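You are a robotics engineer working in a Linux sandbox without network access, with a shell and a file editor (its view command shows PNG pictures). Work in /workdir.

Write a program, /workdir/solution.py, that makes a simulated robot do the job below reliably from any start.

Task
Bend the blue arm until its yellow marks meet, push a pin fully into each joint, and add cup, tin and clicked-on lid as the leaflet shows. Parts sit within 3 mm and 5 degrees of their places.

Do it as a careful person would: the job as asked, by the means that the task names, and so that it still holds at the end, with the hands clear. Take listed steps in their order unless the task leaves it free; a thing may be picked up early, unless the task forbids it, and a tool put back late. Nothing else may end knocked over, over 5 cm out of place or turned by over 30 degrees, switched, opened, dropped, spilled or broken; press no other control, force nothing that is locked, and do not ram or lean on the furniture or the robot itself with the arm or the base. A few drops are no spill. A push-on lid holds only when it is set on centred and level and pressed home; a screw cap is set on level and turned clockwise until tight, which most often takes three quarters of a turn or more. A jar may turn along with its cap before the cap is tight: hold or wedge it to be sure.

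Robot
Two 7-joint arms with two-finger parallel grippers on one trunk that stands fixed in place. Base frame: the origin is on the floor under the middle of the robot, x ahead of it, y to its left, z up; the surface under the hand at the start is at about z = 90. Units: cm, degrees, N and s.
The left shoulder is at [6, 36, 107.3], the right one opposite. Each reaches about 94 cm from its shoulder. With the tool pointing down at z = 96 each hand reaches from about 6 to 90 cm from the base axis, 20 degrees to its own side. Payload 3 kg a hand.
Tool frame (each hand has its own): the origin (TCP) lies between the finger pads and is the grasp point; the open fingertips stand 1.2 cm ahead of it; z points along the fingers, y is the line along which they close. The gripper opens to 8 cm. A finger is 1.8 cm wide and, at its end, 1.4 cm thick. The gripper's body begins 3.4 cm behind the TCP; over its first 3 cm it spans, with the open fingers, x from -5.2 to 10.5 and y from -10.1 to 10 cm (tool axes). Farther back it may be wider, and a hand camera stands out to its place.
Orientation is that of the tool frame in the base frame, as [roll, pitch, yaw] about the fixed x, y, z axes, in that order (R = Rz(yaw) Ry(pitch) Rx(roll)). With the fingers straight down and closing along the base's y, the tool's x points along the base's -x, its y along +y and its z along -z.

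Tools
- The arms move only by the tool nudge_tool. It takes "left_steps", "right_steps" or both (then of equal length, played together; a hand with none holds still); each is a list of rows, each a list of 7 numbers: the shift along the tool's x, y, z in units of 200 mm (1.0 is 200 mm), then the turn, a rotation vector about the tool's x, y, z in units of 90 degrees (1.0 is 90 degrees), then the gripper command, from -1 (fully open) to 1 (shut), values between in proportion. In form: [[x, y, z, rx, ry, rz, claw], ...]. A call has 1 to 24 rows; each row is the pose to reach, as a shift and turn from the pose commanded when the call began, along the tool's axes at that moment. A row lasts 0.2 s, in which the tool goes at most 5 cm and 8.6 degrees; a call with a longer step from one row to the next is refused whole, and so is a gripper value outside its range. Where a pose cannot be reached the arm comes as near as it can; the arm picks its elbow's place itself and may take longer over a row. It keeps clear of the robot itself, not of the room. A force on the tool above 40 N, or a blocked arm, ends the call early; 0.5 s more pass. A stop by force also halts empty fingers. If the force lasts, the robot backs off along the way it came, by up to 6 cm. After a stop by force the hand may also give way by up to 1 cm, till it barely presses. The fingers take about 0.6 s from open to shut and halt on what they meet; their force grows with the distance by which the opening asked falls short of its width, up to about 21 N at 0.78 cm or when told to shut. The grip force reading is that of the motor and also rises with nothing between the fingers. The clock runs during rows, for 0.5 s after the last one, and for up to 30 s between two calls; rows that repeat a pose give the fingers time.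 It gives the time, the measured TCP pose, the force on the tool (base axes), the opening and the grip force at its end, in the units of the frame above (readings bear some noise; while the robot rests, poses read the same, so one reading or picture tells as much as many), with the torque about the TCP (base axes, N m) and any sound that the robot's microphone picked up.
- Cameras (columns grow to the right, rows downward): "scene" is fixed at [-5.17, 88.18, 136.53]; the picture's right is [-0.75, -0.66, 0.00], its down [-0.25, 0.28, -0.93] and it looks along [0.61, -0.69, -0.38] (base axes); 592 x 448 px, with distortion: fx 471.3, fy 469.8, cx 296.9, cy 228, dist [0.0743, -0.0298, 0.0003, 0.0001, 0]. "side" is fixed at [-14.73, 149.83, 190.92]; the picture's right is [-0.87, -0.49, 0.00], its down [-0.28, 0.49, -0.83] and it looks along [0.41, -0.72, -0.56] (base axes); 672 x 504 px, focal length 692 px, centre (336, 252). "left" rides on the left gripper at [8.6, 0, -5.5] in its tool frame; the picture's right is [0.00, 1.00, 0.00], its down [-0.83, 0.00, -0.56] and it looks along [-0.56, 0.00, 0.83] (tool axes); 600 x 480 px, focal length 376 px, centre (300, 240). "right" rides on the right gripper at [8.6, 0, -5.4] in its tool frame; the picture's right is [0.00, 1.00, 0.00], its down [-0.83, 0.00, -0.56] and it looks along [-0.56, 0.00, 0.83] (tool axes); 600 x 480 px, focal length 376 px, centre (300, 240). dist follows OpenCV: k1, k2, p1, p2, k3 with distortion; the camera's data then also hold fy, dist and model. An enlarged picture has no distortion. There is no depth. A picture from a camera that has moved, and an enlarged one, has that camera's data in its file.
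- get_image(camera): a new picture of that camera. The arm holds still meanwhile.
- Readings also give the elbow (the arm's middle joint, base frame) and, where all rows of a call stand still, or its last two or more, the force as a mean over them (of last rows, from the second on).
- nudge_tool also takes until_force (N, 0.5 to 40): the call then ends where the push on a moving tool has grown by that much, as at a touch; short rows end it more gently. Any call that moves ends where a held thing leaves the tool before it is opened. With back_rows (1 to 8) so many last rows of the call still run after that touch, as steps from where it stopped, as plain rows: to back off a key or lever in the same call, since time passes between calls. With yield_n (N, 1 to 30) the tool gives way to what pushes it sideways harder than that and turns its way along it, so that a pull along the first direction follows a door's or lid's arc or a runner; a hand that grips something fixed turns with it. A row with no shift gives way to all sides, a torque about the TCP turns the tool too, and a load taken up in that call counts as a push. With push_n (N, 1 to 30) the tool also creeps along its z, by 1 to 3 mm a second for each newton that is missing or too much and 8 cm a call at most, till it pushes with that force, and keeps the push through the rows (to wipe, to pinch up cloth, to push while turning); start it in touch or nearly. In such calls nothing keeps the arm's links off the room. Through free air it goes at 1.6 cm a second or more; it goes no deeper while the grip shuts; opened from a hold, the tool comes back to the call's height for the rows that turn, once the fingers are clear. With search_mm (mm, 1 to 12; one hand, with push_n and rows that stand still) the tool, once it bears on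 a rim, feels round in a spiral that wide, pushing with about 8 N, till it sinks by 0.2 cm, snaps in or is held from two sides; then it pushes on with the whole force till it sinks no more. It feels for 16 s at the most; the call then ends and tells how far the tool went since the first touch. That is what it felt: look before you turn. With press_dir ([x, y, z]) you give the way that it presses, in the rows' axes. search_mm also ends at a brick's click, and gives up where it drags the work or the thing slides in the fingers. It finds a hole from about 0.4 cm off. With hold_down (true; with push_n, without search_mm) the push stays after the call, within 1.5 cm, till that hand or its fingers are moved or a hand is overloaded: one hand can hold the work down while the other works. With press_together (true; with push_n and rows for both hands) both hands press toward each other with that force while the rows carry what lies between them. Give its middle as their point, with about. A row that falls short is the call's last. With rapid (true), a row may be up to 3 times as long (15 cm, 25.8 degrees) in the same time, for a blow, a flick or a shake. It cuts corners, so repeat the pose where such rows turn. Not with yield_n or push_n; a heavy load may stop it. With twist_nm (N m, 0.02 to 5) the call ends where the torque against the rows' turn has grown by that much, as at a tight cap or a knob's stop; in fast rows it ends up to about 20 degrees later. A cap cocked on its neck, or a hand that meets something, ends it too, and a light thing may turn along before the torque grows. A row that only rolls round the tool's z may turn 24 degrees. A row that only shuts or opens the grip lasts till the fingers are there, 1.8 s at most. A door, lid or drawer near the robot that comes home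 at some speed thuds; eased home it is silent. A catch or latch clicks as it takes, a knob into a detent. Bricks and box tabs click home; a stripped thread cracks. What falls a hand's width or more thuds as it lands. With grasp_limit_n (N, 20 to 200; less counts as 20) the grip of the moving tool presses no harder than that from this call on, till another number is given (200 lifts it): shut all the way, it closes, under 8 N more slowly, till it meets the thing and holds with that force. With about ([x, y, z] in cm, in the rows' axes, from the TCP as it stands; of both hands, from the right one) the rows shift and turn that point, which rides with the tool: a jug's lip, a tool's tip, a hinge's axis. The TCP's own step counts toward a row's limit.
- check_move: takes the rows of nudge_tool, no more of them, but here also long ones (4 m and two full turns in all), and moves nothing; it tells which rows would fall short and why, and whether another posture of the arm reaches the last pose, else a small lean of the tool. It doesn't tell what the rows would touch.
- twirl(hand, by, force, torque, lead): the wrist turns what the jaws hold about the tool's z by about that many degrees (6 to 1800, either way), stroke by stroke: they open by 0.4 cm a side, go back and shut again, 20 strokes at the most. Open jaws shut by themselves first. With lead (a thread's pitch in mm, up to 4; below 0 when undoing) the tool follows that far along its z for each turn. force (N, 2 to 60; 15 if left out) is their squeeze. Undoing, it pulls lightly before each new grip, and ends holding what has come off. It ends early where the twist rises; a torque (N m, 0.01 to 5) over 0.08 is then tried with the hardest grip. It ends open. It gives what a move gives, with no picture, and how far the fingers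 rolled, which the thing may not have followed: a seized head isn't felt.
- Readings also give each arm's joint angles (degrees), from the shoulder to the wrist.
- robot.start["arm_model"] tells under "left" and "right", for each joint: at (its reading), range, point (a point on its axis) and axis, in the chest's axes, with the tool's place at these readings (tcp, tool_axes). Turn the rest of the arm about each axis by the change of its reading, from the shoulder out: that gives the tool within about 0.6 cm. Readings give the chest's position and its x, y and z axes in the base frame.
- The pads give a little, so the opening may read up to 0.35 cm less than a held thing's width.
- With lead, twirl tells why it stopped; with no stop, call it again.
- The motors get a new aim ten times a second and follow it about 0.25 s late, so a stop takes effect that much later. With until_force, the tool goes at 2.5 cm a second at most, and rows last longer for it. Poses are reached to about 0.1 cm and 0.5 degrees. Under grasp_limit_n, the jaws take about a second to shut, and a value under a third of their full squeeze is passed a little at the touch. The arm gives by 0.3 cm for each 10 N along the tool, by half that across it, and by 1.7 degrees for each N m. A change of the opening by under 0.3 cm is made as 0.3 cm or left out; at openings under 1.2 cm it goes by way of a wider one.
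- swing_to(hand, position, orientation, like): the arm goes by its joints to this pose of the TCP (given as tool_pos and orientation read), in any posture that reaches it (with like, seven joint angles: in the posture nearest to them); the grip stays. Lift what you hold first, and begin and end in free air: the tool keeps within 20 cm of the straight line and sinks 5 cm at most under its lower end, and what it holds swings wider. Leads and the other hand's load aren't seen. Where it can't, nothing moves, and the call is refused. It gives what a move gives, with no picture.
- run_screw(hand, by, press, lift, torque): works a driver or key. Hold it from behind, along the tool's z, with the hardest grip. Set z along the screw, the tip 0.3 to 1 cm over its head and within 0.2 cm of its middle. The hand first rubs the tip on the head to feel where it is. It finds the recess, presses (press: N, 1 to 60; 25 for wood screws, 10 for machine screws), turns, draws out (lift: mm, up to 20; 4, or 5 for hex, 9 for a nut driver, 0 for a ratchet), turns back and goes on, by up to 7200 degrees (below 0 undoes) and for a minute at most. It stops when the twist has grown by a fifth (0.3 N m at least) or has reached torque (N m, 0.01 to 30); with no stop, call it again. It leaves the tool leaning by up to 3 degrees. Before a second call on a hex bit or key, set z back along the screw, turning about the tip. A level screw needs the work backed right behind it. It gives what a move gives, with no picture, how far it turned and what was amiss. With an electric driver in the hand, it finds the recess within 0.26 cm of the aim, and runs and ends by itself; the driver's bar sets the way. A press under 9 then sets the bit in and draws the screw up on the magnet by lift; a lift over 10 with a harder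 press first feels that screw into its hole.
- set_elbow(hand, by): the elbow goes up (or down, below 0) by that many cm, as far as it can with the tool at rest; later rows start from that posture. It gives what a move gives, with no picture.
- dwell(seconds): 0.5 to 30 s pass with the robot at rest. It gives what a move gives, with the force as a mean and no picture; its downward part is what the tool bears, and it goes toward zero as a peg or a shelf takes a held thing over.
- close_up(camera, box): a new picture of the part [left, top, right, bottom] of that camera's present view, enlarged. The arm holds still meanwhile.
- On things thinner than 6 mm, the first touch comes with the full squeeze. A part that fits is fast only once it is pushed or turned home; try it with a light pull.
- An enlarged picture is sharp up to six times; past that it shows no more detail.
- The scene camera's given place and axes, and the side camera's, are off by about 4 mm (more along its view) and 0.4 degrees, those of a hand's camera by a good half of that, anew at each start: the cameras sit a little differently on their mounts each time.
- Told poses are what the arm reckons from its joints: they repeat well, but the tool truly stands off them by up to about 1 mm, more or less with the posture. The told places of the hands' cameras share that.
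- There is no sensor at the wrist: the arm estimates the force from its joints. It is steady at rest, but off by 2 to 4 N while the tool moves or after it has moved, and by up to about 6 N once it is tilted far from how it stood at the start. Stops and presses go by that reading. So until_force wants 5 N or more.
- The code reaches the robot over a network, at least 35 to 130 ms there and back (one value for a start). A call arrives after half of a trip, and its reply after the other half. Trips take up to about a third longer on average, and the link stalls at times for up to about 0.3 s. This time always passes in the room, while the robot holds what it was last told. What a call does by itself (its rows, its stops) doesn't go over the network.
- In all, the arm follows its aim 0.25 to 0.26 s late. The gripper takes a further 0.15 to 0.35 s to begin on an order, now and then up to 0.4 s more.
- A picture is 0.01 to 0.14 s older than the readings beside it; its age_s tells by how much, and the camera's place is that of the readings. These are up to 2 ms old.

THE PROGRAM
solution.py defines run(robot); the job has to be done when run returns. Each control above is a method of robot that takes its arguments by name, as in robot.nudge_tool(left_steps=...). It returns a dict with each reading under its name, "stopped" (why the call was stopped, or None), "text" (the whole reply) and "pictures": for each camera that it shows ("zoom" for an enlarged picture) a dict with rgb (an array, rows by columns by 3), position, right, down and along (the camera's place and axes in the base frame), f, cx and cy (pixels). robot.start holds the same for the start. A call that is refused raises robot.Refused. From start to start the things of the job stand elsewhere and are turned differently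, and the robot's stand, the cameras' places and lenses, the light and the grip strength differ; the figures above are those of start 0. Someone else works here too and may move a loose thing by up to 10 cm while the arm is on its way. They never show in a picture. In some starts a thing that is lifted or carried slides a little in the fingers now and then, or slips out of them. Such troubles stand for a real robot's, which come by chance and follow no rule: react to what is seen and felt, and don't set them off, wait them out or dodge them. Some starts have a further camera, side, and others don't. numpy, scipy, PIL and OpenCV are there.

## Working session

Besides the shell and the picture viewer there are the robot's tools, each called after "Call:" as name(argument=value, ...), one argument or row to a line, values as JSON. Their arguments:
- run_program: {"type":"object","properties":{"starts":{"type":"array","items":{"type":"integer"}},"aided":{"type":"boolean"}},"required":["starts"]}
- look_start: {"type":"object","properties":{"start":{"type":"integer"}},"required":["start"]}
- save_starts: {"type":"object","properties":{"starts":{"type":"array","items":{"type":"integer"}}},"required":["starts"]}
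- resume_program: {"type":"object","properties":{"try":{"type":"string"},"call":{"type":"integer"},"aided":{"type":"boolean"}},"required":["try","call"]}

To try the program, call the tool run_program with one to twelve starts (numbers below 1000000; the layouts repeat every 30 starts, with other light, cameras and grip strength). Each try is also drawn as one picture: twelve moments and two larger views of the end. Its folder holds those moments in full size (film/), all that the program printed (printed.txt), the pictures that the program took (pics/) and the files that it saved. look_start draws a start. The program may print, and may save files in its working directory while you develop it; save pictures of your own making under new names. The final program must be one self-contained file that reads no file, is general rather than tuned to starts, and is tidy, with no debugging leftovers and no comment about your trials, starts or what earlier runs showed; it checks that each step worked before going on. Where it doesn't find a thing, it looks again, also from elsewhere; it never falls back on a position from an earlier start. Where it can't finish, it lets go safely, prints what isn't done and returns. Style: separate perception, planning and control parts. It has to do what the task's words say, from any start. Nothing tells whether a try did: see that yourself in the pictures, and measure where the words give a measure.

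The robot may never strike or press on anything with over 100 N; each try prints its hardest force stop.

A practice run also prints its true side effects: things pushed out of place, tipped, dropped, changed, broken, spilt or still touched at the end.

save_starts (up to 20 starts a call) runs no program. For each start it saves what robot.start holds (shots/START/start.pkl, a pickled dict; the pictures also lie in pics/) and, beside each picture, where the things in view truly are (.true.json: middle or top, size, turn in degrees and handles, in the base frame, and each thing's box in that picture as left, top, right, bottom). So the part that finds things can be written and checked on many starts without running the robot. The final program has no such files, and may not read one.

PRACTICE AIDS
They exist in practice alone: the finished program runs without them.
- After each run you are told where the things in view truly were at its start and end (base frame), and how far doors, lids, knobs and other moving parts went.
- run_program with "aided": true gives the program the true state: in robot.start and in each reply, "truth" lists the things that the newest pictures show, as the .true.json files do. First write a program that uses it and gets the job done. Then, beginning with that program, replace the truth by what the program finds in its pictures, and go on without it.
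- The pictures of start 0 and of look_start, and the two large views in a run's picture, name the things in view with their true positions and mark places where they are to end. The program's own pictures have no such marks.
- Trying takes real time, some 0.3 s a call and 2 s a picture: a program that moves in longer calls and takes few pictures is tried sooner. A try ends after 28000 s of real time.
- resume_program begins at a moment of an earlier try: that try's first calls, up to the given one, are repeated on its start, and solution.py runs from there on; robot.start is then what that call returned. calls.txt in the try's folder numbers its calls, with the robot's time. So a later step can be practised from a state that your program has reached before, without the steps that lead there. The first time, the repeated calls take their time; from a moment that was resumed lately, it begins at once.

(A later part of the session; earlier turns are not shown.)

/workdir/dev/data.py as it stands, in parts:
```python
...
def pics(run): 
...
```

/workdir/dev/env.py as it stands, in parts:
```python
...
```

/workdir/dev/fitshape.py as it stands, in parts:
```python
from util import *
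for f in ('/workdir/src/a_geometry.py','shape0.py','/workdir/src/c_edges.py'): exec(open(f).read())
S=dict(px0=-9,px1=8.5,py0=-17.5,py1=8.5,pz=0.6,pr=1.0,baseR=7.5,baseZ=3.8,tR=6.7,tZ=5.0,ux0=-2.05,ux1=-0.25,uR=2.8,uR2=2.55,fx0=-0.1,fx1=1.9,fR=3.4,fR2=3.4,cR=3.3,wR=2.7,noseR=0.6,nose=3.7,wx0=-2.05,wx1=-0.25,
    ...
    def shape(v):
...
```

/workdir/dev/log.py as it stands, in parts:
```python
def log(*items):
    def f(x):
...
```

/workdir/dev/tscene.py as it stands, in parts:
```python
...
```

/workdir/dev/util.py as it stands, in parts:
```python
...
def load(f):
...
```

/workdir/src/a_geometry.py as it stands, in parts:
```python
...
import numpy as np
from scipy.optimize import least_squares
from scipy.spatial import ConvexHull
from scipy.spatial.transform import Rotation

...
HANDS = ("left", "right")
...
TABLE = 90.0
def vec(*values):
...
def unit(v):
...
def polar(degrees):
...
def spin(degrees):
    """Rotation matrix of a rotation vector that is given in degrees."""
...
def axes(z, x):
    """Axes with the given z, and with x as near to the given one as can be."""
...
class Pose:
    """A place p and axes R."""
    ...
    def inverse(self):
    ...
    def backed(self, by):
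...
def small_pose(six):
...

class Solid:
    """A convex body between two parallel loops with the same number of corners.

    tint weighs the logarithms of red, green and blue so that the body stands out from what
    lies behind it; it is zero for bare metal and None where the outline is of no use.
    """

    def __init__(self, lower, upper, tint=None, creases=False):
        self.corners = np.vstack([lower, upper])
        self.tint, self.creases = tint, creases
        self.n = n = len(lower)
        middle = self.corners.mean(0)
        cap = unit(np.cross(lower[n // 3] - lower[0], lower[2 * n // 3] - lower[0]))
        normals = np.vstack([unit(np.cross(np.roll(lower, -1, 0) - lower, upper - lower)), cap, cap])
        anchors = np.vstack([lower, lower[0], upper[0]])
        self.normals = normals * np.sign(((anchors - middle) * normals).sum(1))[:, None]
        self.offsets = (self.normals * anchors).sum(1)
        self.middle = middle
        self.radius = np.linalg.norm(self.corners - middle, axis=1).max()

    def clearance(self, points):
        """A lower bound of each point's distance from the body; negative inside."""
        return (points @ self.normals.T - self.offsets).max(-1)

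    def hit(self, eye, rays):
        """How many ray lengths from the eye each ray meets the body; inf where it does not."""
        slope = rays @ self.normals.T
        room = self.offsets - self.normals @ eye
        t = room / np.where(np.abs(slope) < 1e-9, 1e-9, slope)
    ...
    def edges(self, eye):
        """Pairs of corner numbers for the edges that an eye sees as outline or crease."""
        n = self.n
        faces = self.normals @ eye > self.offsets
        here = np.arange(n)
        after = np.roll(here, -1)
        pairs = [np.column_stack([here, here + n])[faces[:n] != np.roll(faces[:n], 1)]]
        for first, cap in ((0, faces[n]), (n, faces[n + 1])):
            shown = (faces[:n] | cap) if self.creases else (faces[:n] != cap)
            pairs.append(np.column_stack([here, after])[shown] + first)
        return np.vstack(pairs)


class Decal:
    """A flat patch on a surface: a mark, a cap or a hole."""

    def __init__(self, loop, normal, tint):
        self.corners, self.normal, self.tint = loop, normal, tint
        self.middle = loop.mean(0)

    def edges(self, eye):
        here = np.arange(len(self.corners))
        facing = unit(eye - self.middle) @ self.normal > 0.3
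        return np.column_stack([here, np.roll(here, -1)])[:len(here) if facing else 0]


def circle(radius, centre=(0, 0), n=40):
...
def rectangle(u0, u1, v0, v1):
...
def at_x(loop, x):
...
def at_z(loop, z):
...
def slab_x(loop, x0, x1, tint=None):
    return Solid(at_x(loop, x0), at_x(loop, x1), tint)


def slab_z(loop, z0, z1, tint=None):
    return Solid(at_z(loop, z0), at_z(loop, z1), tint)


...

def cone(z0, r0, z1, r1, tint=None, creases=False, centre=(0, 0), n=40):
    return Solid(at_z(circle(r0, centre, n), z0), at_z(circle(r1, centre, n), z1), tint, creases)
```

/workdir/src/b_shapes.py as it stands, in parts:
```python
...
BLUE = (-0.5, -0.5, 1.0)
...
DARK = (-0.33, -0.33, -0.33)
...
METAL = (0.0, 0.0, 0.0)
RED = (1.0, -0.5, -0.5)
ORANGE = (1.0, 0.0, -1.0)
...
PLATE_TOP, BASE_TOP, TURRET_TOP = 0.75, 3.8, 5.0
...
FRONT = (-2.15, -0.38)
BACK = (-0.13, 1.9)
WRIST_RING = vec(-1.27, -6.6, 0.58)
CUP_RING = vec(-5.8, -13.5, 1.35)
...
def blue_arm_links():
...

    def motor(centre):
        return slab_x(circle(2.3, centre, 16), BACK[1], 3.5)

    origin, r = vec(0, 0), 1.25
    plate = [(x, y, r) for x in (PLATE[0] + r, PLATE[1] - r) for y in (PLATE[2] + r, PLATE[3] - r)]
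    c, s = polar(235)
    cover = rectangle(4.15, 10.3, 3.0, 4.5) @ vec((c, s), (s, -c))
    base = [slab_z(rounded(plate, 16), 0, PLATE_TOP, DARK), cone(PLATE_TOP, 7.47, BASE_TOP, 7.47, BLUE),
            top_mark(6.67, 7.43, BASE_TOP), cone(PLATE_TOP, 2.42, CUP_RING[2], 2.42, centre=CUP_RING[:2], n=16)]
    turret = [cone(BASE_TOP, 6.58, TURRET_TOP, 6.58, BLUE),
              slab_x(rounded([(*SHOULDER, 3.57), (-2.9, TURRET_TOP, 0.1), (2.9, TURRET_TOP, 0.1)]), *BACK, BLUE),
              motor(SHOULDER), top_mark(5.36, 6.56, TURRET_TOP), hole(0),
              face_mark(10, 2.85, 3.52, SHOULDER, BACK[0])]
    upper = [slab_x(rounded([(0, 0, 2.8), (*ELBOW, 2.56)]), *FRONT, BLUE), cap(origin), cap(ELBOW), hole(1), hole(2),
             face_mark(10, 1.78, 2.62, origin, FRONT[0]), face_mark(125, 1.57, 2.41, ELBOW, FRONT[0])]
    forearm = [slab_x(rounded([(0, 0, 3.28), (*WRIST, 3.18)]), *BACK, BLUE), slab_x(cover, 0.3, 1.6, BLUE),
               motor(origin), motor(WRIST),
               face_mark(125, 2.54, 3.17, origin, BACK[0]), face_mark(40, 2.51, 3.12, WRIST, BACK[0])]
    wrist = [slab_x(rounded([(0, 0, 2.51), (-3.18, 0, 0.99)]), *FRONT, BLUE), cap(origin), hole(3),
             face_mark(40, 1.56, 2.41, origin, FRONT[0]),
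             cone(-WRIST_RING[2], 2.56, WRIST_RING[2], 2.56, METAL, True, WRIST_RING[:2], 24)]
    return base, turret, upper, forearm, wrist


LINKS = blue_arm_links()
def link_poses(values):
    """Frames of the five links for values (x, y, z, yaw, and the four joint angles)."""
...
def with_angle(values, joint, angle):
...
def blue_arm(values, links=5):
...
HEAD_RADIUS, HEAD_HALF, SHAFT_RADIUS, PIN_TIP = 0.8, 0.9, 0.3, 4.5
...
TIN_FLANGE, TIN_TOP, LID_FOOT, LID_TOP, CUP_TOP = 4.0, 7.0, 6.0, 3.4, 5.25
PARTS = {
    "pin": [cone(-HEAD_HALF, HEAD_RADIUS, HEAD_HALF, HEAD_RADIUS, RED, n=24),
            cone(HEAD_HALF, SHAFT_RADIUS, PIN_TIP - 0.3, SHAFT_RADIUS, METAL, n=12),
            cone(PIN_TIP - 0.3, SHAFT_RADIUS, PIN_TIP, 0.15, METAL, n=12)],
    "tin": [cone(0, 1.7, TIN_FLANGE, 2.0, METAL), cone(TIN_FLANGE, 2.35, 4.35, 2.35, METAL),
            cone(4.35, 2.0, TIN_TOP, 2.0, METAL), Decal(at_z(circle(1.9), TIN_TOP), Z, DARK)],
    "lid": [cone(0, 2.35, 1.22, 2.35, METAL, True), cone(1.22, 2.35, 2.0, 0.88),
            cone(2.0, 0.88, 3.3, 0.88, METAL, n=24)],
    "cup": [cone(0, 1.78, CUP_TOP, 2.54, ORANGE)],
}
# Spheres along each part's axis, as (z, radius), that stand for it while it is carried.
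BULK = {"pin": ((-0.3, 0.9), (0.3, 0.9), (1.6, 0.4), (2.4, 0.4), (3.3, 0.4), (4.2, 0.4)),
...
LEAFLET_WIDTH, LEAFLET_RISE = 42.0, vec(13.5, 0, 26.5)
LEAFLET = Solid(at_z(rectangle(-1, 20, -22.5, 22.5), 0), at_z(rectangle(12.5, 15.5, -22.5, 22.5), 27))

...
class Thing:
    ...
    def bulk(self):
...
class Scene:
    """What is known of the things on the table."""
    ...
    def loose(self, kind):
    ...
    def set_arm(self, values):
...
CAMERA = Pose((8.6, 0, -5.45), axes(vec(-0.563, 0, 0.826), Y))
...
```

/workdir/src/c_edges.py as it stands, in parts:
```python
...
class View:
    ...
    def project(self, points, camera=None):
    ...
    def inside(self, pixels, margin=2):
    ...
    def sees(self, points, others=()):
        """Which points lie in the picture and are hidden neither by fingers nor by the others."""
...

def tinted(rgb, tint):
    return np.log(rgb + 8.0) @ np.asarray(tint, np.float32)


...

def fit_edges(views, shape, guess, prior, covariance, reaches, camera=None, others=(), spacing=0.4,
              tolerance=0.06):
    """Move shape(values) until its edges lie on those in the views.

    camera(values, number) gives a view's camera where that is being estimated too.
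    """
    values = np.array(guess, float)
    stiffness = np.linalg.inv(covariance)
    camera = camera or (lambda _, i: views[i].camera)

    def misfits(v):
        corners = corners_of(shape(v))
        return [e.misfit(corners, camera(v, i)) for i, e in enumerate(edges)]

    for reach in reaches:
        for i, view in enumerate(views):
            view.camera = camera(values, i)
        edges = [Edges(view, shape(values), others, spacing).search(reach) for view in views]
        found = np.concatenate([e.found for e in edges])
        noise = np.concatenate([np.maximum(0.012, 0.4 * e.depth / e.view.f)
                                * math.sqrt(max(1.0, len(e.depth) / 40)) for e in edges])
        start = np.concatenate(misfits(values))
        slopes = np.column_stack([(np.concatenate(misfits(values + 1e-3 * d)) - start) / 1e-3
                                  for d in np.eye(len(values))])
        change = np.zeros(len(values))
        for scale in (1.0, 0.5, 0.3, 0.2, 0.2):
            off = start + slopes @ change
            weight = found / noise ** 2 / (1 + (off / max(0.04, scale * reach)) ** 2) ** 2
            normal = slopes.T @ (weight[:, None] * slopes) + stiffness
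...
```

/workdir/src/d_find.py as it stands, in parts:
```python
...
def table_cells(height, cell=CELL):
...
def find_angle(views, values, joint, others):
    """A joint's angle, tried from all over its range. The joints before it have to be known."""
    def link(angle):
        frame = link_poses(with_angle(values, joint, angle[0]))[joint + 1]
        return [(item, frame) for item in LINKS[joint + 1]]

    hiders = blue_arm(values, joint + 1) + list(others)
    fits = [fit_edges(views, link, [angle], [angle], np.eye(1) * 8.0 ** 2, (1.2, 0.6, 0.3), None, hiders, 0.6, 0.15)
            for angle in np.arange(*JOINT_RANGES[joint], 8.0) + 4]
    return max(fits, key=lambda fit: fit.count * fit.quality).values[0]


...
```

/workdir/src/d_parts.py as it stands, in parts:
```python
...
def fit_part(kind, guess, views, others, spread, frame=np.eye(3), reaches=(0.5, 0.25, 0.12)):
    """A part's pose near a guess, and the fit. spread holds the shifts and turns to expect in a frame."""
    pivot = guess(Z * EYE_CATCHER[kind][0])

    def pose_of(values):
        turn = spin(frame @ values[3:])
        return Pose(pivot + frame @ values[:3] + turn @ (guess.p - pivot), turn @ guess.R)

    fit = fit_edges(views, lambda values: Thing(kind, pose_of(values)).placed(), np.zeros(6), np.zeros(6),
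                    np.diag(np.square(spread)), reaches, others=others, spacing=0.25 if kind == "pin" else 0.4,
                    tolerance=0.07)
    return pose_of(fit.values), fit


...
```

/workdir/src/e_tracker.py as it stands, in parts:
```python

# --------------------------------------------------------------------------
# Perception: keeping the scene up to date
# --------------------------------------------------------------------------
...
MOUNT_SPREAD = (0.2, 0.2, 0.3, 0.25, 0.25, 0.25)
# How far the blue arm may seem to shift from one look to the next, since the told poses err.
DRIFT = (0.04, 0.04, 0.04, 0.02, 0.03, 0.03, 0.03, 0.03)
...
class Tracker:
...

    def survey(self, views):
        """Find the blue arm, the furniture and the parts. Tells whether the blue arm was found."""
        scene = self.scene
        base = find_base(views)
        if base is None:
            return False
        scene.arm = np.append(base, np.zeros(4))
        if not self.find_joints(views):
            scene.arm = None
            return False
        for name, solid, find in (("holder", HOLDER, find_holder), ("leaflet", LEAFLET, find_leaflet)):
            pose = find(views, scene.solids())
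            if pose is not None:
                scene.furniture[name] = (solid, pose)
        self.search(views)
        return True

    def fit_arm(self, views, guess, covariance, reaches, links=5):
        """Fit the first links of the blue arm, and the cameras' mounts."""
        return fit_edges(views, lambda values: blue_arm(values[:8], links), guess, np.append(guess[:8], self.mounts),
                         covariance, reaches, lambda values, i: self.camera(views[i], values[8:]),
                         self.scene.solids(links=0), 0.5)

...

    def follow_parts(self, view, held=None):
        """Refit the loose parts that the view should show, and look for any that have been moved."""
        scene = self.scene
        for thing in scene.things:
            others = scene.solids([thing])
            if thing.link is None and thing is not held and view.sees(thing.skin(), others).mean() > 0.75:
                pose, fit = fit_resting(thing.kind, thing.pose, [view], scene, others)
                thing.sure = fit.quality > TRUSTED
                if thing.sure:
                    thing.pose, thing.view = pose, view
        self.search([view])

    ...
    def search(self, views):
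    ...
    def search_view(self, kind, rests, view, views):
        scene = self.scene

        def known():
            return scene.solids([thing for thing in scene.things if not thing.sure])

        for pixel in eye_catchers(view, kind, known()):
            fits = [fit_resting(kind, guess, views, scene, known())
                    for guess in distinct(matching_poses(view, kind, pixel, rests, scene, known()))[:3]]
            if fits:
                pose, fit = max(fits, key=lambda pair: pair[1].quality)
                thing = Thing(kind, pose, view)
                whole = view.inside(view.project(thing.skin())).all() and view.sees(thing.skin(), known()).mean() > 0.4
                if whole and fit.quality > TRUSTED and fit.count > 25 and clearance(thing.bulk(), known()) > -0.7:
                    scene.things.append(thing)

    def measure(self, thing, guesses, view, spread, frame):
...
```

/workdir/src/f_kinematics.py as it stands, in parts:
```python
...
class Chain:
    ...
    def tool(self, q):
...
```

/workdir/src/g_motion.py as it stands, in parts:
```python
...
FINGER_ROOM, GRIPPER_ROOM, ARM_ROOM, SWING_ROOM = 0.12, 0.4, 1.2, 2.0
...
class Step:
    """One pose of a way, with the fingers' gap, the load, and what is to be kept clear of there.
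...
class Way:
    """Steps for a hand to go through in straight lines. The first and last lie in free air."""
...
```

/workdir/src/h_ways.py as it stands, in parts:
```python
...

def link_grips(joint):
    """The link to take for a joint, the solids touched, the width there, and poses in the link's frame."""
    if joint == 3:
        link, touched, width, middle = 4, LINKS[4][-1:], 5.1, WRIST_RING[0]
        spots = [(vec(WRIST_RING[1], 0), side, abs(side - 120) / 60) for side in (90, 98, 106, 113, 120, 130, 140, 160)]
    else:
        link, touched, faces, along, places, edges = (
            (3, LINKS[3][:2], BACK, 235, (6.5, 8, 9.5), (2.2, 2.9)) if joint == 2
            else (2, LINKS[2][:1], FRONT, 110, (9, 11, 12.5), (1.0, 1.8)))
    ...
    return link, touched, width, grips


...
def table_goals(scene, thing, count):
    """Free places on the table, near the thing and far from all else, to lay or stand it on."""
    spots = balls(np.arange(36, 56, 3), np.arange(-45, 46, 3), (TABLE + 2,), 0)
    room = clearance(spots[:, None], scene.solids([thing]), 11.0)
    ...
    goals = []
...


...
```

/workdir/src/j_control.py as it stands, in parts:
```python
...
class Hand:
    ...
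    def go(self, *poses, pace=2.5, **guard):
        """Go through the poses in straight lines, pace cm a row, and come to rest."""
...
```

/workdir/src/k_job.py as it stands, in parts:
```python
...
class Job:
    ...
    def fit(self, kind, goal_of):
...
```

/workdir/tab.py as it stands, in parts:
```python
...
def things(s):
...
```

```bash
cd /workdir; cat runs/015_start1/log.txt | tail -n +8
```

```text
bend 0 left [8 1 17 116 40 36 -62] 0.62
  look True [63.62 8.79 90.15 -0.16 30.08 30.09 -60.28 45.18] (24 10 56 64 13) [0.92 1.00 0.77 0.83 1.00]
  turned -29.89 [-3.60 -4.60 1.10] [-0.18 -0.08 0.10]
  from right [35.62 2.77 120.15] [-7 -17 51 119 -6 56 49] 0.60
  look True [63.64 8.70 90.17 -0.14 0.53 30.14 -60.14 45.21] (253 77 176 84 120) [0.98 0.86 0.96 1.00 0.88]
bend 0 left [8 6 11 106 42 61 -90] 0.66
  look True [63.69 8.63 90.20 -0.13 0.64 30.28 -60.21 45.15] (44 11 56 65 8) [0.80 0.91 0.93 0.86 0.75]
  turned -0.51 [-4.20 -2.90 -0.90] [-0.02 -0.04 -0.04]
  from right [35.69 2.64 120.20] [-7 -17 51 119 -5 56 48] 0.60
  look True [63.64 8.61 90.17 -0.13 0.79 30.39 -60.08 45.21] (252 77 175 84 123) [0.95 0.84 0.97 0.99 0.86]
bend 0 left [24 6 -6 106 44 61 -90] 0.68
  look True [63.66 8.67 90.17 -0.13 0.84 30.47 -60.10 45.29] (43 10 56 65 11) [0.79 0.90 0.95 0.82 0.82]
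  turned -1.02 [-5.20 -1.50 -0.20] [-0.03 -0.06 -0.00]
  from right [35.63 2.82 120.17] [-5 -16 49 118 -7 57 50] 0.60
  look True [63.66 8.62 90.18 -0.13 0.41 30.45 -60.07 45.33] (254 77 175 84 123) [0.96 0.88 0.95 0.94 0.87]
bend 1 left [-8 7 28 106 40 60 -88] 0.68
  look True [63.69 8.65 90.20 -0.13 0.46 30.54 -60.14 45.28] (44 11 56 65 6) [0.80 0.91 0.96 0.88 0.83]
  turned -30.84 [-11.40 1.50 -6.30] [0.12 -0.24 0.20]
  from right [35.72 2.50 120.20] [31 -11 16 119 -18 58 57] 0.58
  look True [63.66 8.62 90.16 -0.13 0.60 0.29 -59.96 45.28] (250 79 177 52) [0.96 0.86 0.96 0.65]
bend 2 right [29 39 -1 26 -4 116 -64] 1.60
  look True [63.48 8.62 90.13 -0.15 0.56 0.25 -60.15 45.15] (222 14 33 58 24) [0.86 0.57 0.61 0.81 0.79]
  turned 60.28 [1.10 -4.00 5.20] [0.07 0.00 -0.10]
  from left [35.52 2.42 120.13] [-7 -26 45 127 6 52 34] 0.56
  look True [63.50 8.65 90.06 -0.15 0.59 0.08 1.56 45.14] (253 79 170 112 153) [0.54 0.81 0.85 0.66 0.89]
bend 2 right [10 8 -0 106 61 70 -105] 0.95
  look True [63.40 8.49 90.09 -0.13 0.66 0.16 1.49 45.33] (14 5 43 48 16) [0.86 0.80 0.77 0.58 1.00]
  turned -1.61 [0.30 -0.70 0.20] [-0.03 -0.02 0.03]
  from left [35.46 2.23 120.09] [-8 -26 46 127 6 52 34] 0.56
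  look False [63.40 8.49 90.09 -0.13 0.66 0.16 -0.12 45.33] (250 79 170 110 153) [0.48 0.73 0.70 0.54 0.88]
bend 3 right [6 11 -3 118 69 71 -125] 1.65
  look False [63.67 8.62 89.92 -0.15 0.03 0.04 -0.36 45.34] (175 66 46 82 93) [0.63 0.24 0.33 0.40 0.87]
  turned -45.30 [0.30 -2.40 -2.50] [0.06 -0.04 0.06]
  from left [35.66 2.68 119.92] [-7 -26 45 127 6 52 34] 0.56
  look True [63.69 8.63 89.90 -0.15 -0.01 -0.41 -0.38 0.92] (252 78 170 107 172) [0.95 0.83 0.94 0.81 0.81]
pick pin [55.74 51.62 90.80] left [-4 -3 -17 133 18 46 -80] 0.89 [-0.97 -0.00 0.26] 1.60 (0 0)
  look False [63.69 8.63 89.90 -0.15 -0.01 -0.41 -0.38 0.92] (103 17) [0.47 0.65]
  seen True [55.79 51.12 90.80] [0.75 -0.66 0.00]
  grip 1.47 [0.50 1.30 0.60]
place pin [8 -7 8 143 132 41 32] 2.20 (225 1 1.00) [60.79 13.32 95.80]
  look True [63.45 8.49 89.89 -0.08 0.31 -0.34 -0.31 1.19] (156 50 88 14 60) [0.68 0.76 0.92 0.71 0.80]
  held 0.90 27 ([-0.27 0.03 1.03] [-0.97 -0.01 0.23])
  look True [63.45 8.49 89.93 0.01 0.28 -0.29 -0.29 1.12] (131 62 42 7 14) [0.79 0.89 0.93 1.00 1.00]
  held 1.00 31 ([-0.22 0.00 1.00] [-0.97 -0.01 0.23])
  in False 0.03 [-0.60 0.20 0.60] [60.51 13.16 95.83]
  pressed False 0.04 [-5.20 5.00 7.30] 
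  look True [63.44 8.49 89.92 0.02 0.27 -0.24 -0.28 1.19] (181 50 88 20 82) [0.77 0.78 0.92 0.80 0.74]
  left 1.00 26 ([0.18 0.12 0.49] [0.04 0.05 1.00])
pick pin [47.54 45.85 90.80] left [-6 -8 -7 134 -2 69 -182] 1.40 [-0.97 -0.00 0.26] 1.60 (0 0)
  look False [63.44 8.49 89.92 0.02 0.27 -0.24 -0.28 1.19] (0) [0.00]
```

```bash
cd /workdir/dev; cat > c9.py <<'EOF'
from data import *
run=sys.argv[1];V=pics(run);L=[l for l in open(f'/workdir/runs/{run}/log.txt') if l.startswith(('  look','survey'))]
import re
arms=[np.array(re.search(r'\[(.*?)\]',l).group(1).split(),float) for l in L];arms=[arms[0]]*5+arms
base=vec(*map(float,sys.argv[2:4]),90,0);np.set_printoptions(suppress=True,linewidth=200)
for v,a in zip(V,arms):
    M=v.tool@CAMERA
    cam=lambda x,i:M@small_pose(x[4:])@M.inverse()@v.told
    g=np.append(a[4:],np.zeros(6));cov=np.diag(np.square([.7]*4+[.4]*3+[.4]*3))
    try: f=fit_edges([v],lambda x:blue_arm(np.append(base,x[:4])),g,g,cov,(.8,.5,.3,.15,.1),cam,[],0.4)
    except Exception as e: continue
    sd=np.sqrt(np.diag(f.covariance))
    if f.count>200: print(v.name[-14:-4],'age',load(v.name).get('age_s'),f.count,round(f.quality,2),f.values[:4].round(1),f.values[4:].round(2),'sd',sd[4:].round(2))
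EOF
python3 c9.py 015_start1 63.5 8.5
```

```text
/006_right age 0.039 239 0.88 [ 30.1  30.1 -60.4  45.3] [-0.22  0.05  0.1  -0.09 -0.37 -0.03] sd [0.21 0.27 0.22 0.24 0.21 0.2 ]
/008_right age 0.022 781 0.92 [ 30.2  30.1 -60.2  45.3] [-0.28 -0.12  0.11 -0.12 -0.19  0.12] sd [0.19 0.2  0.08 0.21 0.21 0.17]
/011_right age 0.033 802 0.92 [ 30.2  30.1 -60.2  45.3] [-0.24 -0.07  0.   -0.11 -0.25  0.01] sd [0.23 0.19 0.1  0.2  0.23 0.16]
s/015_left age 0.031 594 0.91 [ 30.   29.9 -60.4  45.4] [-0.12  0.05 -0.36 -0.09 -0.11 -0.2 ] sd [0.14 0.15 0.09 0.17 0.16 0.14]
s/017_left age 0.043 535 0.92 [ 30.1  30.  -60.4  45.4] [ 0.09  0.06 -0.35 -0.09 -0.17 -0.15] sd [0.18 0.18 0.12 0.16 0.18 0.15]
s/020_left age 0.034 402 0.94 [ 30.1  30.1 -60.4  45.4] [ 0.06 -0.07 -0.46 -0.19 -0.14 -0.12] sd [0.15 0.2  0.17 0.18 0.15 0.15]
/036_right age 0.036 799 0.95 [  0.5  30.  -60.   45.2] [-0.17 -0.11  0.11 -0.01 -0.3   0.09] sd [0.1  0.12 0.04 0.19 0.16 0.1 ]
s/040_left age 0.027 202 0.81 [  0.5  30.9 -60.7  45.2] [-0.08 -0.05  0.15 -0.08 -0.03  0.03] sd [0.04 0.04 0.06 0.05 0.19 0.1 ]
/055_right age 0.044 783 0.93 [  0.8  30.3 -60.   45.2] [-0.16 -0.09  0.14  0.01 -0.3   0.1 ] sd [0.1  0.12 0.04 0.19 0.16 0.1 ]
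s/059_left age 0.051 207 0.83 [  0.9  31.4 -60.5  45.1] [-0.16 -0.07  0.24 -0.06  0.4   0.19] sd [0.02 0.04 0.07 0.05 0.11 0.11]
/072_right age 0.022 790 0.93 [  0.4  30.4 -59.9  45.4] [-0.17 -0.1   0.13  0.01 -0.27  0.1 ] sd [0.1  0.12 0.04 0.19 0.16 0.1 ]
s/076_left age 0.023 214 0.86 [  0.3  31.1 -60.5  45.3] [-0.04 -0.01  0.16 -0.02 -0.22 -0.09] sd [0.02 0.04 0.06 0.05 0.11 0.1 ]
/092_right age 0.044 621 0.94 [  0.7   0.3 -59.8  45.4] [-0.26 -0.32  0.06 -0.39 -0.15  0.19] sd [0.09 0.09 0.03 0.14 0.14 0.09]
/094_right age 0.03 391 0.92 [  0.6   0.1 -60.8  45.1] [-0.14 -0.15  0.16  0.06 -0.32  0.1 ] sd [0.06 0.18 0.03 0.2  0.09 0.1 ]
s/110_left age 0.036 814 0.91 [ 0.3  0.1  1.3 45.3] [-0.24 -0.04 -0.39 -0.32  0.01 -0.13] sd [0.1  0.1  0.04 0.16 0.16 0.1 ]
s/126_left age 0.049 809 0.91 [ 0.2  0.1 -0.4 45.4] [-0.27 -0.06 -0.37 -0.33  0.05 -0.12] sd [0.1  0.1  0.04 0.16 0.15 0.1 ]
/130_right age 0.019 402 0.74 [ 0.4  0.4 -1.  45.3] [-0.24 -0.12  0.06  0.09 -0.2   0.2 ] sd [0.06 0.05 0.05 0.09 0.11 0.06]
s/144_left age 0.018 805 0.89 [-0.  -0.4 -0.4  1. ] [-0.22 -0.04 -0.39 -0.3  -0.02 -0.12] sd [0.1  0.1  0.04 0.15 0.15 0.1 ]
s/157_left age 0.035 361 0.76 [ 0.3 -0.5 -0.4  1.1] [-0.15  0.09 -0.22  0.25  0.04 -0.12] sd [0.03 0.04 0.03 0.09 0.07 0.08]
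s/159_left age 0.048 222 0.82 [ 0.2 -0.4 -0.3  1.2] [-0.18  0.05 -0.17  0.22  0.17  0.03] sd [0.02 0.02 0.02 0.07 0.06 0.08]
s/169_left age 0.047 439 0.86 [ 0.2 -0.3 -0.5  0.9] [-0.16  0.12 -0.25  0.27  0.02 -0.12] sd [0.03 0.04 0.02 0.08 0.08 0.08]
```

```bash
cd /workdir; python3 mont.py /tmp/m.png 3 1.0 $(ls runs/015_start1/pics/*.png | tail -6)
```

```text
(no output)
```

View /tmp/m.png

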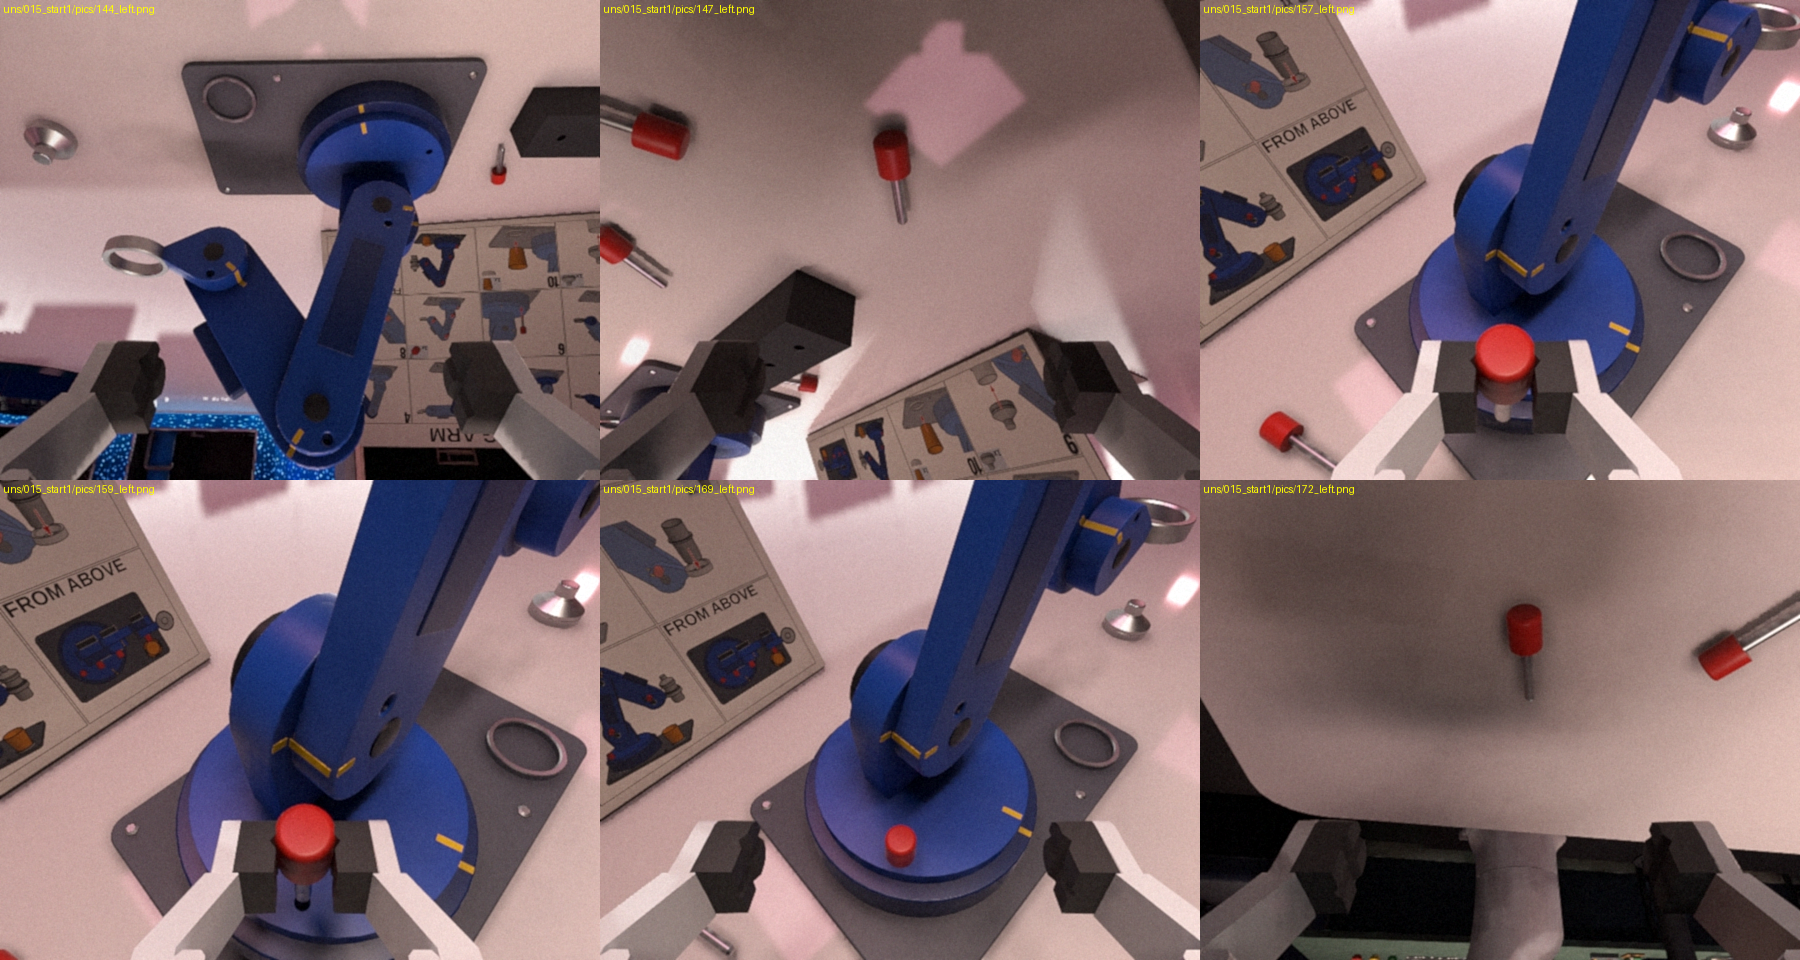

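```bash
cd /workdir; python3 - <<'EOF'
p='/workdir/src/a_geometry.py';s=open(p).read()
a=s.index('class Solid:');b=s.index('    def clearance(self, points)')
s=s[:a]+'''class Solid:
    """A convex body through parallel loops with the same number of corners.

    tint weighs the logarithms of red, green and blue so that the body stands out from what
    lies behind it; it is zero for bare metal and None where the outline is of no use.
    """

    def __init__(self, loops, tint=None, creases=False):
        loops = np.array(loops)
        self.corners, self.numbers = loops.reshape(-1, 3), np.arange(loops.size // 3).reshape(loops.shape[:2])
        self.tint, self.creases = tint, creases
        self.middle = self.corners.mean(0)
        first, n = loops[0], loops.shape[1]
        cap = np.cross(first[n // 3] - first[0], first[2 * n // 3] - first[0])
        sides = np.cross(np.roll(loops[:-1], -1, 1) - loops[:-1], loops[1:] - loops[:-1])
        normals = unit(np.vstack([sides.reshape(-1, 3), cap, cap]))
        anchors = np.vstack([self.corners[:-n], first[0], loops[-1, 0]])
        self.normals = normals * np.sign(((anchors - self.middle) * normals).sum(1))[:, None]
        self.offsets = (self.normals * anchors).sum(1)

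'''+s[b:]
a=s.index('        n = self.n\n');b=s.index('class Decal')
s=s[:a]+'''        numbers, n = self.numbers, self.numbers.shape[1]
        facing = self.normals @ eye > self.offsets
        sides = facing[:-2].reshape(-1, n)
        faces = np.vstack([np.full(n, facing[-2]), sides, np.full(n, facing[-1])])
        round_shown = (faces[:-1] | faces[1:]) if self.creases else (faces[:-1] != faces[1:])
        return np.vstack([np.dstack([numbers[:-1], numbers[1:]])[sides != np.roll(sides, 1, 1)],
                          np.dstack([numbers, np.roll(numbers, -1, 1)])[round_shown]])


'''+s[b:]
s=s.replace("Solid(at_x(loop, x0), at_x(loop, x1), tint)","Solid([at_x(loop, x0), at_x(loop, x1)], tint)")
s=s.replace("Solid(at_z(loop, z0), at_z(loop, z1), tint)","Solid([at_z(loop, z0), at_z(loop, z1)], tint)")
a=s.index('def cone(')
s=s[:a]+'''def lathe(profile, tint=None, creases=False, centre=(0, 0), n=32):
    """A round body about z; its profile lists (z, radius)."""
    return Solid([at_z(circle(radius, centre, n), z) for z, radius in profile], tint, creases)


def drum(z0, z1, radius, tint=None, creases=False, centre=(0, 0), n=40):
    return lathe(((z0, radius), (z1, radius)), tint, creases, centre, n)
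'''
open(p,'w').write(s)
p='/workdir/src/b_shapes.py';s=open(p).read()
s=s.replace("cone(PLATE_TOP, 7.47, BASE_TOP, 7.47, BLUE)","drum(PLATE_TOP, BASE_TOP, 7.47, BLUE)")
s=s.replace("cone(PLATE_TOP, 2.42, CUP_RING[2], 2.42, centre","drum(PLATE_TOP, CUP_RING[2], 2.42, centre")
s=s.replace("cone(BASE_TOP, 6.58, TURRET_TOP, 6.58, BLUE)","drum(BASE_TOP, TURRET_TOP, 6.58, BLUE)")
s=s.replace("cone(-WRIST_RING[2], 2.56, WRIST_RING[2], 2.56, METAL","drum(-WRIST_RING[2], WRIST_RING[2], 2.56, METAL")
a=s.index('PARTS = {');b=s.index('# Spheres along each')
s=s[:a]+'''PARTS = {
    "pin": [lathe(((-HEAD_HALF, 0.68), (-0.78, HEAD_RADIUS), (0.78, HEAD_RADIUS), (HEAD_HALF, 0.68)), RED, n=24),
            lathe(((HEAD_HALF, SHAFT_RADIUS), (PIN_TIP - 0.3, SHAFT_RADIUS), (PIN_TIP, 0.15)), METAL, n=12)],
    "tin": [lathe(((0, 1.7), (TIN_FLANGE, 2.0)), METAL), drum(TIN_FLANGE, 4.35, 2.35, METAL, n=32),
            drum(4.35, TIN_TOP, 2.0, METAL, n=32), Decal(at_z(circle(1.9, n=32), TIN_TOP), Z, DARK)],
    "lid": [drum(0, 1.22, 2.35, METAL, True, n=32), lathe(((1.22, 2.35), (2.0, 0.88))),
            drum(2.0, 3.3, 0.88, METAL, n=24)],
    "cup": [lathe(((0, 1.78), (CUP_TOP, 2.54)), ORANGE)],
}
'''+s[b:]
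s=s.replace("Solid(at_z(rectangle(-1, 20, -22.5, 22.5), 0), at_z(rectangle(12.5, 15.5, -22.5, 22.5), 27))","Solid([at_z(rectangle(-1, 20, -23, 23), 0), at_z(rectangle(12.5, 15.5, -23, 23), 27)])")
import re
s=re.sub(r'Solid\((section\(.*?\), section\(.*?\))\)',r'Solid([\1])',s)
open(p,'w').write(s)
p='/workdir/src/c_edges.py';s=open(p).read()
s=s.replace("np.maximum(0.012, 0.4 * e.depth / e.view.f)","np.maximum(0.025, 0.4 * e.depth / e.view.f)").replace("len(e.depth) / 40","len(e.depth) / 30")
open(p,'w').write(s)

p='/workdir/src/e_tracker.py';s=open(p).read()
a=s.index('# How far the blue arm may seem');b=s.index('    def survey(')
s=s[:a]+'''# How far the tool may truly stand off its told pose.
STRAY_SPREAD = (0.07, 0.07, 0.07, 0.1, 0.1, 0.1)
TRUSTED = 0.52


class Tracker:
    """Follows the things on the table, and learns how each hand's camera truly sits on its mount.

    The scene holds the blue arm where it stands relative to the tool's told pose at the last look;
    offset tells how far that is from its true place.
    """

    def __init__(self):
        self.scene = Scene()
        self.mounts, self.offset = np.zeros(12), np.zeros(8)
        self.covariance = np.diag(np.square((1, 1, 0.05, 4, 1, 1, 1, 1) + 2 * MOUNT_SPREAD))
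        self.unseen = table_cells(TABLE + 1, 3.0).reshape(-1, 3)

    @staticmethod
    def camera(view, mounts, stray=np.zeros(6)):
        first = 6 * HANDS.index(view.hand)
        true_mount = view.tool @ small_pose(stray) @ CAMERA @ small_pose(mounts[first:first + 6])
        return true_mount @ (view.tool @ CAMERA).inverse() @ view.told

'''+s[b:]
a=s.index('    def fit_arm(');b=s.index('    def follow_parts(')
s=s[:a]+'''    def fit_arm(self, views, arm, covariance, reaches, links=5):
        """Fit the first links of the blue arm, the cameras' mounts and how the tool strays in each view."""
        prior = np.concatenate([arm, self.mounts, np.zeros(6 * len(views))])
        return fit_edges(views, lambda values: blue_arm(values[:8], links), prior,
                         block_diag(covariance, np.diag(np.square(STRAY_SPREAD * len(views)))), reaches,
                         lambda values, i: self.camera(views[i], values[8:20], values[20 + 6 * i:]),
                         self.scene.solids(links=0), 0.5)

    def adopt(self, fit, views):
        """Take a fit over if all links agree with the views, and tell whether they do."""
        worst = fit.worst([link for link, items in enumerate(LINKS) for _ in items])
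        self.last=fit
        good = fit.quality > 0.6 and fit.count > 40 and worst > 0.5
        if good:
            self.covariance, self.mounts = fit.covariance[:20, :20], fit.values[8:20]
            self.offset[:3] = -views[0].tool.R @ fit.values[20:23] * (len(views) == 1)
            self.scene.set_arm(fit.values[:8] + self.offset)
        for view in views:
            view.camera = self.camera(view, self.mounts)
        return good

    def find_joints(self, views):
        """Find all joint angles afresh, from the base outward."""
        arm, covariance = self.scene.arm - self.offset, self.covariance.copy()
        covariance[4:8, 4:8] += np.eye(4) * 10.0 ** 2
        for joint in range(4):
            arm = self.fit_arm(views, arm, covariance, (1.0, 0.5, 0.25), joint + 1).values[:8]
            arm[4 + joint] = find_angle(views, arm, joint, self.scene.solids(links=0))
        return self.adopt(self.fit_arm(views, arm, covariance, (0.8, 0.4, 0.2, 0.12)), views)

    def loosen(self, joints, spread):
        """Take in that some joints may have turned by about so much."""
        for joint in joints:
            self.covariance[4 + joint, 4 + joint] += spread ** 2

    def follow_arm(self, view):
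        """Refit the blue arm. Tells whether the view shows it as expected."""
        return self.adopt(self.fit_arm([view], self.scene.arm - self.offset, self.covariance, (0.7, 0.4, 0.2, 0.12)),
                          [view])

'''+s[b:]
s=s.replace("view.sees(thing.skin(), others).mean() > 0.75","view.shows(thing, others, 0.7)")
s=s.replace('''                whole = view.inside(view.project(thing.skin())).all() and view.sees(thing.skin(), known()).mean() > 0.4
                if whole and fit.quality > TRUSTED and fit.count > 25 and clearance(thing.bulk(), known()) > -0.7:
                    scene.things.append(thing)
''','''                if (fit.quality > TRUSTED and fit.count > 25 and view.shows(thing, known(), 0.4)
                        and clearance(thing.bulk(), known()) > -0.7):
                    self.enter(thing)

    def enter(self, found):
        """Add a part to the scene, as the nearest one of its kind that has been lost if there is any."""
        lost = [thing for thing in self.scene.loose(found.kind) if not thing.sure]
        if lost:
            thing = min(lost, key=lambda thing: np.linalg.norm(thing.pose.p - found.pose.p))
            thing.pose, thing.view, thing.sure = found.pose, found.view, True
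        else:
            self.scene.things.append(found)
''')
open(p,'w').write(s)
p='/workdir/src/a_geometry.py';s=open(p).read()
s=s.replace("from scipy.optimize import least_squares\nfrom scipy.spatial import ConvexHull\n","from scipy.linalg import block_diag\n")
open(p,'w').write(s)
p='/workdir/src/c_edges.py';s=open(p).read()
s=s.replace("def fit_edges(views, shape, guess, prior, covariance, reaches, camera=None, others=(), spacing=0.4,\n              tolerance=0.06):","def fit_edges(views, shape, prior, covariance, reaches, camera=None, others=(), spacing=0.4, tolerance=0.06):")
s=s.replace("values = np.array(guess, float)","values = np.array(prior, float)")
s=s.replace('''

def tinted(''','''
    def shows(self, thing, others, share):
        """Whether all of a thing lies in the picture, and that share of it in plain sight."""
        skin = thing.skin()
        return self.inside(self.project(skin)).all() and self.sees(skin, others).mean() > share


def tinted(''')
open(p,'w').write(s)
p='/workdir/src/d_find.py';s=open(p).read()
s=s.replace("[angle], [angle], np.eye","[angle], np.eye");open(p,'w').write(s)
p='/workdir/src/d_parts.py';s=open(p).read()
s=s.replace("np.zeros(6), np.zeros(6),","np.zeros(6),");open(p,'w').write(s)

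p='/workdir/src/h_ways.py';s=open(p).read()
a=s.index('def link_grips');b=s.index('# --------------------------------------------------------------------------\n# Planning: ways to pick')
s=s[:a]+'''class Grip:
    """Where the tool takes hold of a link: its pose in the link's frame, the width there and the solids touched."""

    def __init__(self, link, pose, width, touched, cost):
        self.link, self.pose, self.width, self.touched, self.cost = link, pose, width, touched, cost


def grip_poses(x, spot, side):
    """The two poses that come from one side onto a spot in a link's plane and close across that plane."""
    return [Pose(np.append(x, spot), axes(np.append(0, -polar(side)), np.append(0, polar(side + flip))))
            for flip in (90, -90)]


def arm_grips(link, touched, faces, along, places, edges):
    return [Grip(link, pose, faces[1] - faces[0] + 0.2, touched,
                 abs(lean) / 60 + abs(place - places[1]) / 8 + (edge - edges[0]) / 3)
            for place in places for edge in edges for lean in (-40, -20, 0, 20, 40)
            for pose in grip_poses(np.mean(faces), place * polar(along) + edge * polar(along - 90), along - 90 + lean)]


def ring_grips():
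    centre = Pose((*WRIST_RING[:2], 0))
    return [Grip(4, centre @ Pose(R=spin(Z * turn)) @ pose, 5.1, LINKS[4][-1:], abs(side - 120) / 60 + abs(turn) / 40)
            for side in (90, 98, 106, 113, 120, 130, 140, 160) for turn in (0, -20, 20, -40, 40)
            for pose in grip_poses(0, (0, 0), side)]


UPPER_GRIPS = arm_grips(2, LINKS[2][:1], FRONT, 110, (9, 11, 12.5), (1.0, 1.8))
FOREARM_GRIPS = arm_grips(3, LINKS[3][:2], BACK, 235, (6.5, 8, 9.5), (2.2, 2.9))
GRIPS = (FOREARM_GRIPS + UPPER_GRIPS, UPPER_GRIPS, FOREARM_GRIPS, ring_grips())


def bend_ways(scene, joint, grips):
    """Ways that take hold of a link, turn a joint until its marks meet, and let go."""
    arms = [with_angle(scene.arm, joint, angle) for angle in np.linspace(scene.arm[4 + joint], 0, 5)]
    stages = [(link_poses(arm), scene.solids(arm=arm)) for arm in arms]
    ways = []
    for grip in grips:
        def step(stage, back, room=0.0):
            frames, solids = stages[stage]
            touched = [part for part in solids if part[0] in grip.touched and not room]
            return Step((frames[grip.link] @ grip.pose).backed(back), min(8.0, grip.width + 2.6),
                        [part for part in solids if part not in touched], touched, room=room)
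        steps = [step(0, 9, SWING_ROOM), step(0, 4)] + [step(stage, 0) for stage in range(5)]
        short_lever = joint == 0 and grip.link == 2
        ways.append(Way(steps + [step(4, 4), step(4, 9, SWING_ROOM)], grip.cost + 1.5 * short_lever, grip))
    return ways


'''+s[b:]
s=s.replace("np.arange(-45, 46, 3)","np.arange(max(-45, scene.arm[1] - 55), min(45, scene.arm[1] + 33), 3)")
open(p,'w').write(s)
EOF
grep -n "clear_ways(" src/*.py
```

```text
src/g_motion.py:164:    def clear_ways(self, ways):
src/g_motion.py:222:        return bool(self.clear_ways([way])) and np.isfinite(
src/h_ways.py:251:            ways = self.planner.clear_ways(pick_ways(self.scene, thing, holds))
src/h_ways.py:260:        ways = [way for goal in goals for way in self.planner.clear_ways(place_ways(self.scene, thing, holds, goal))]
src/j_control.py:132:        ways = self.planner.clear_ways(ways)
```

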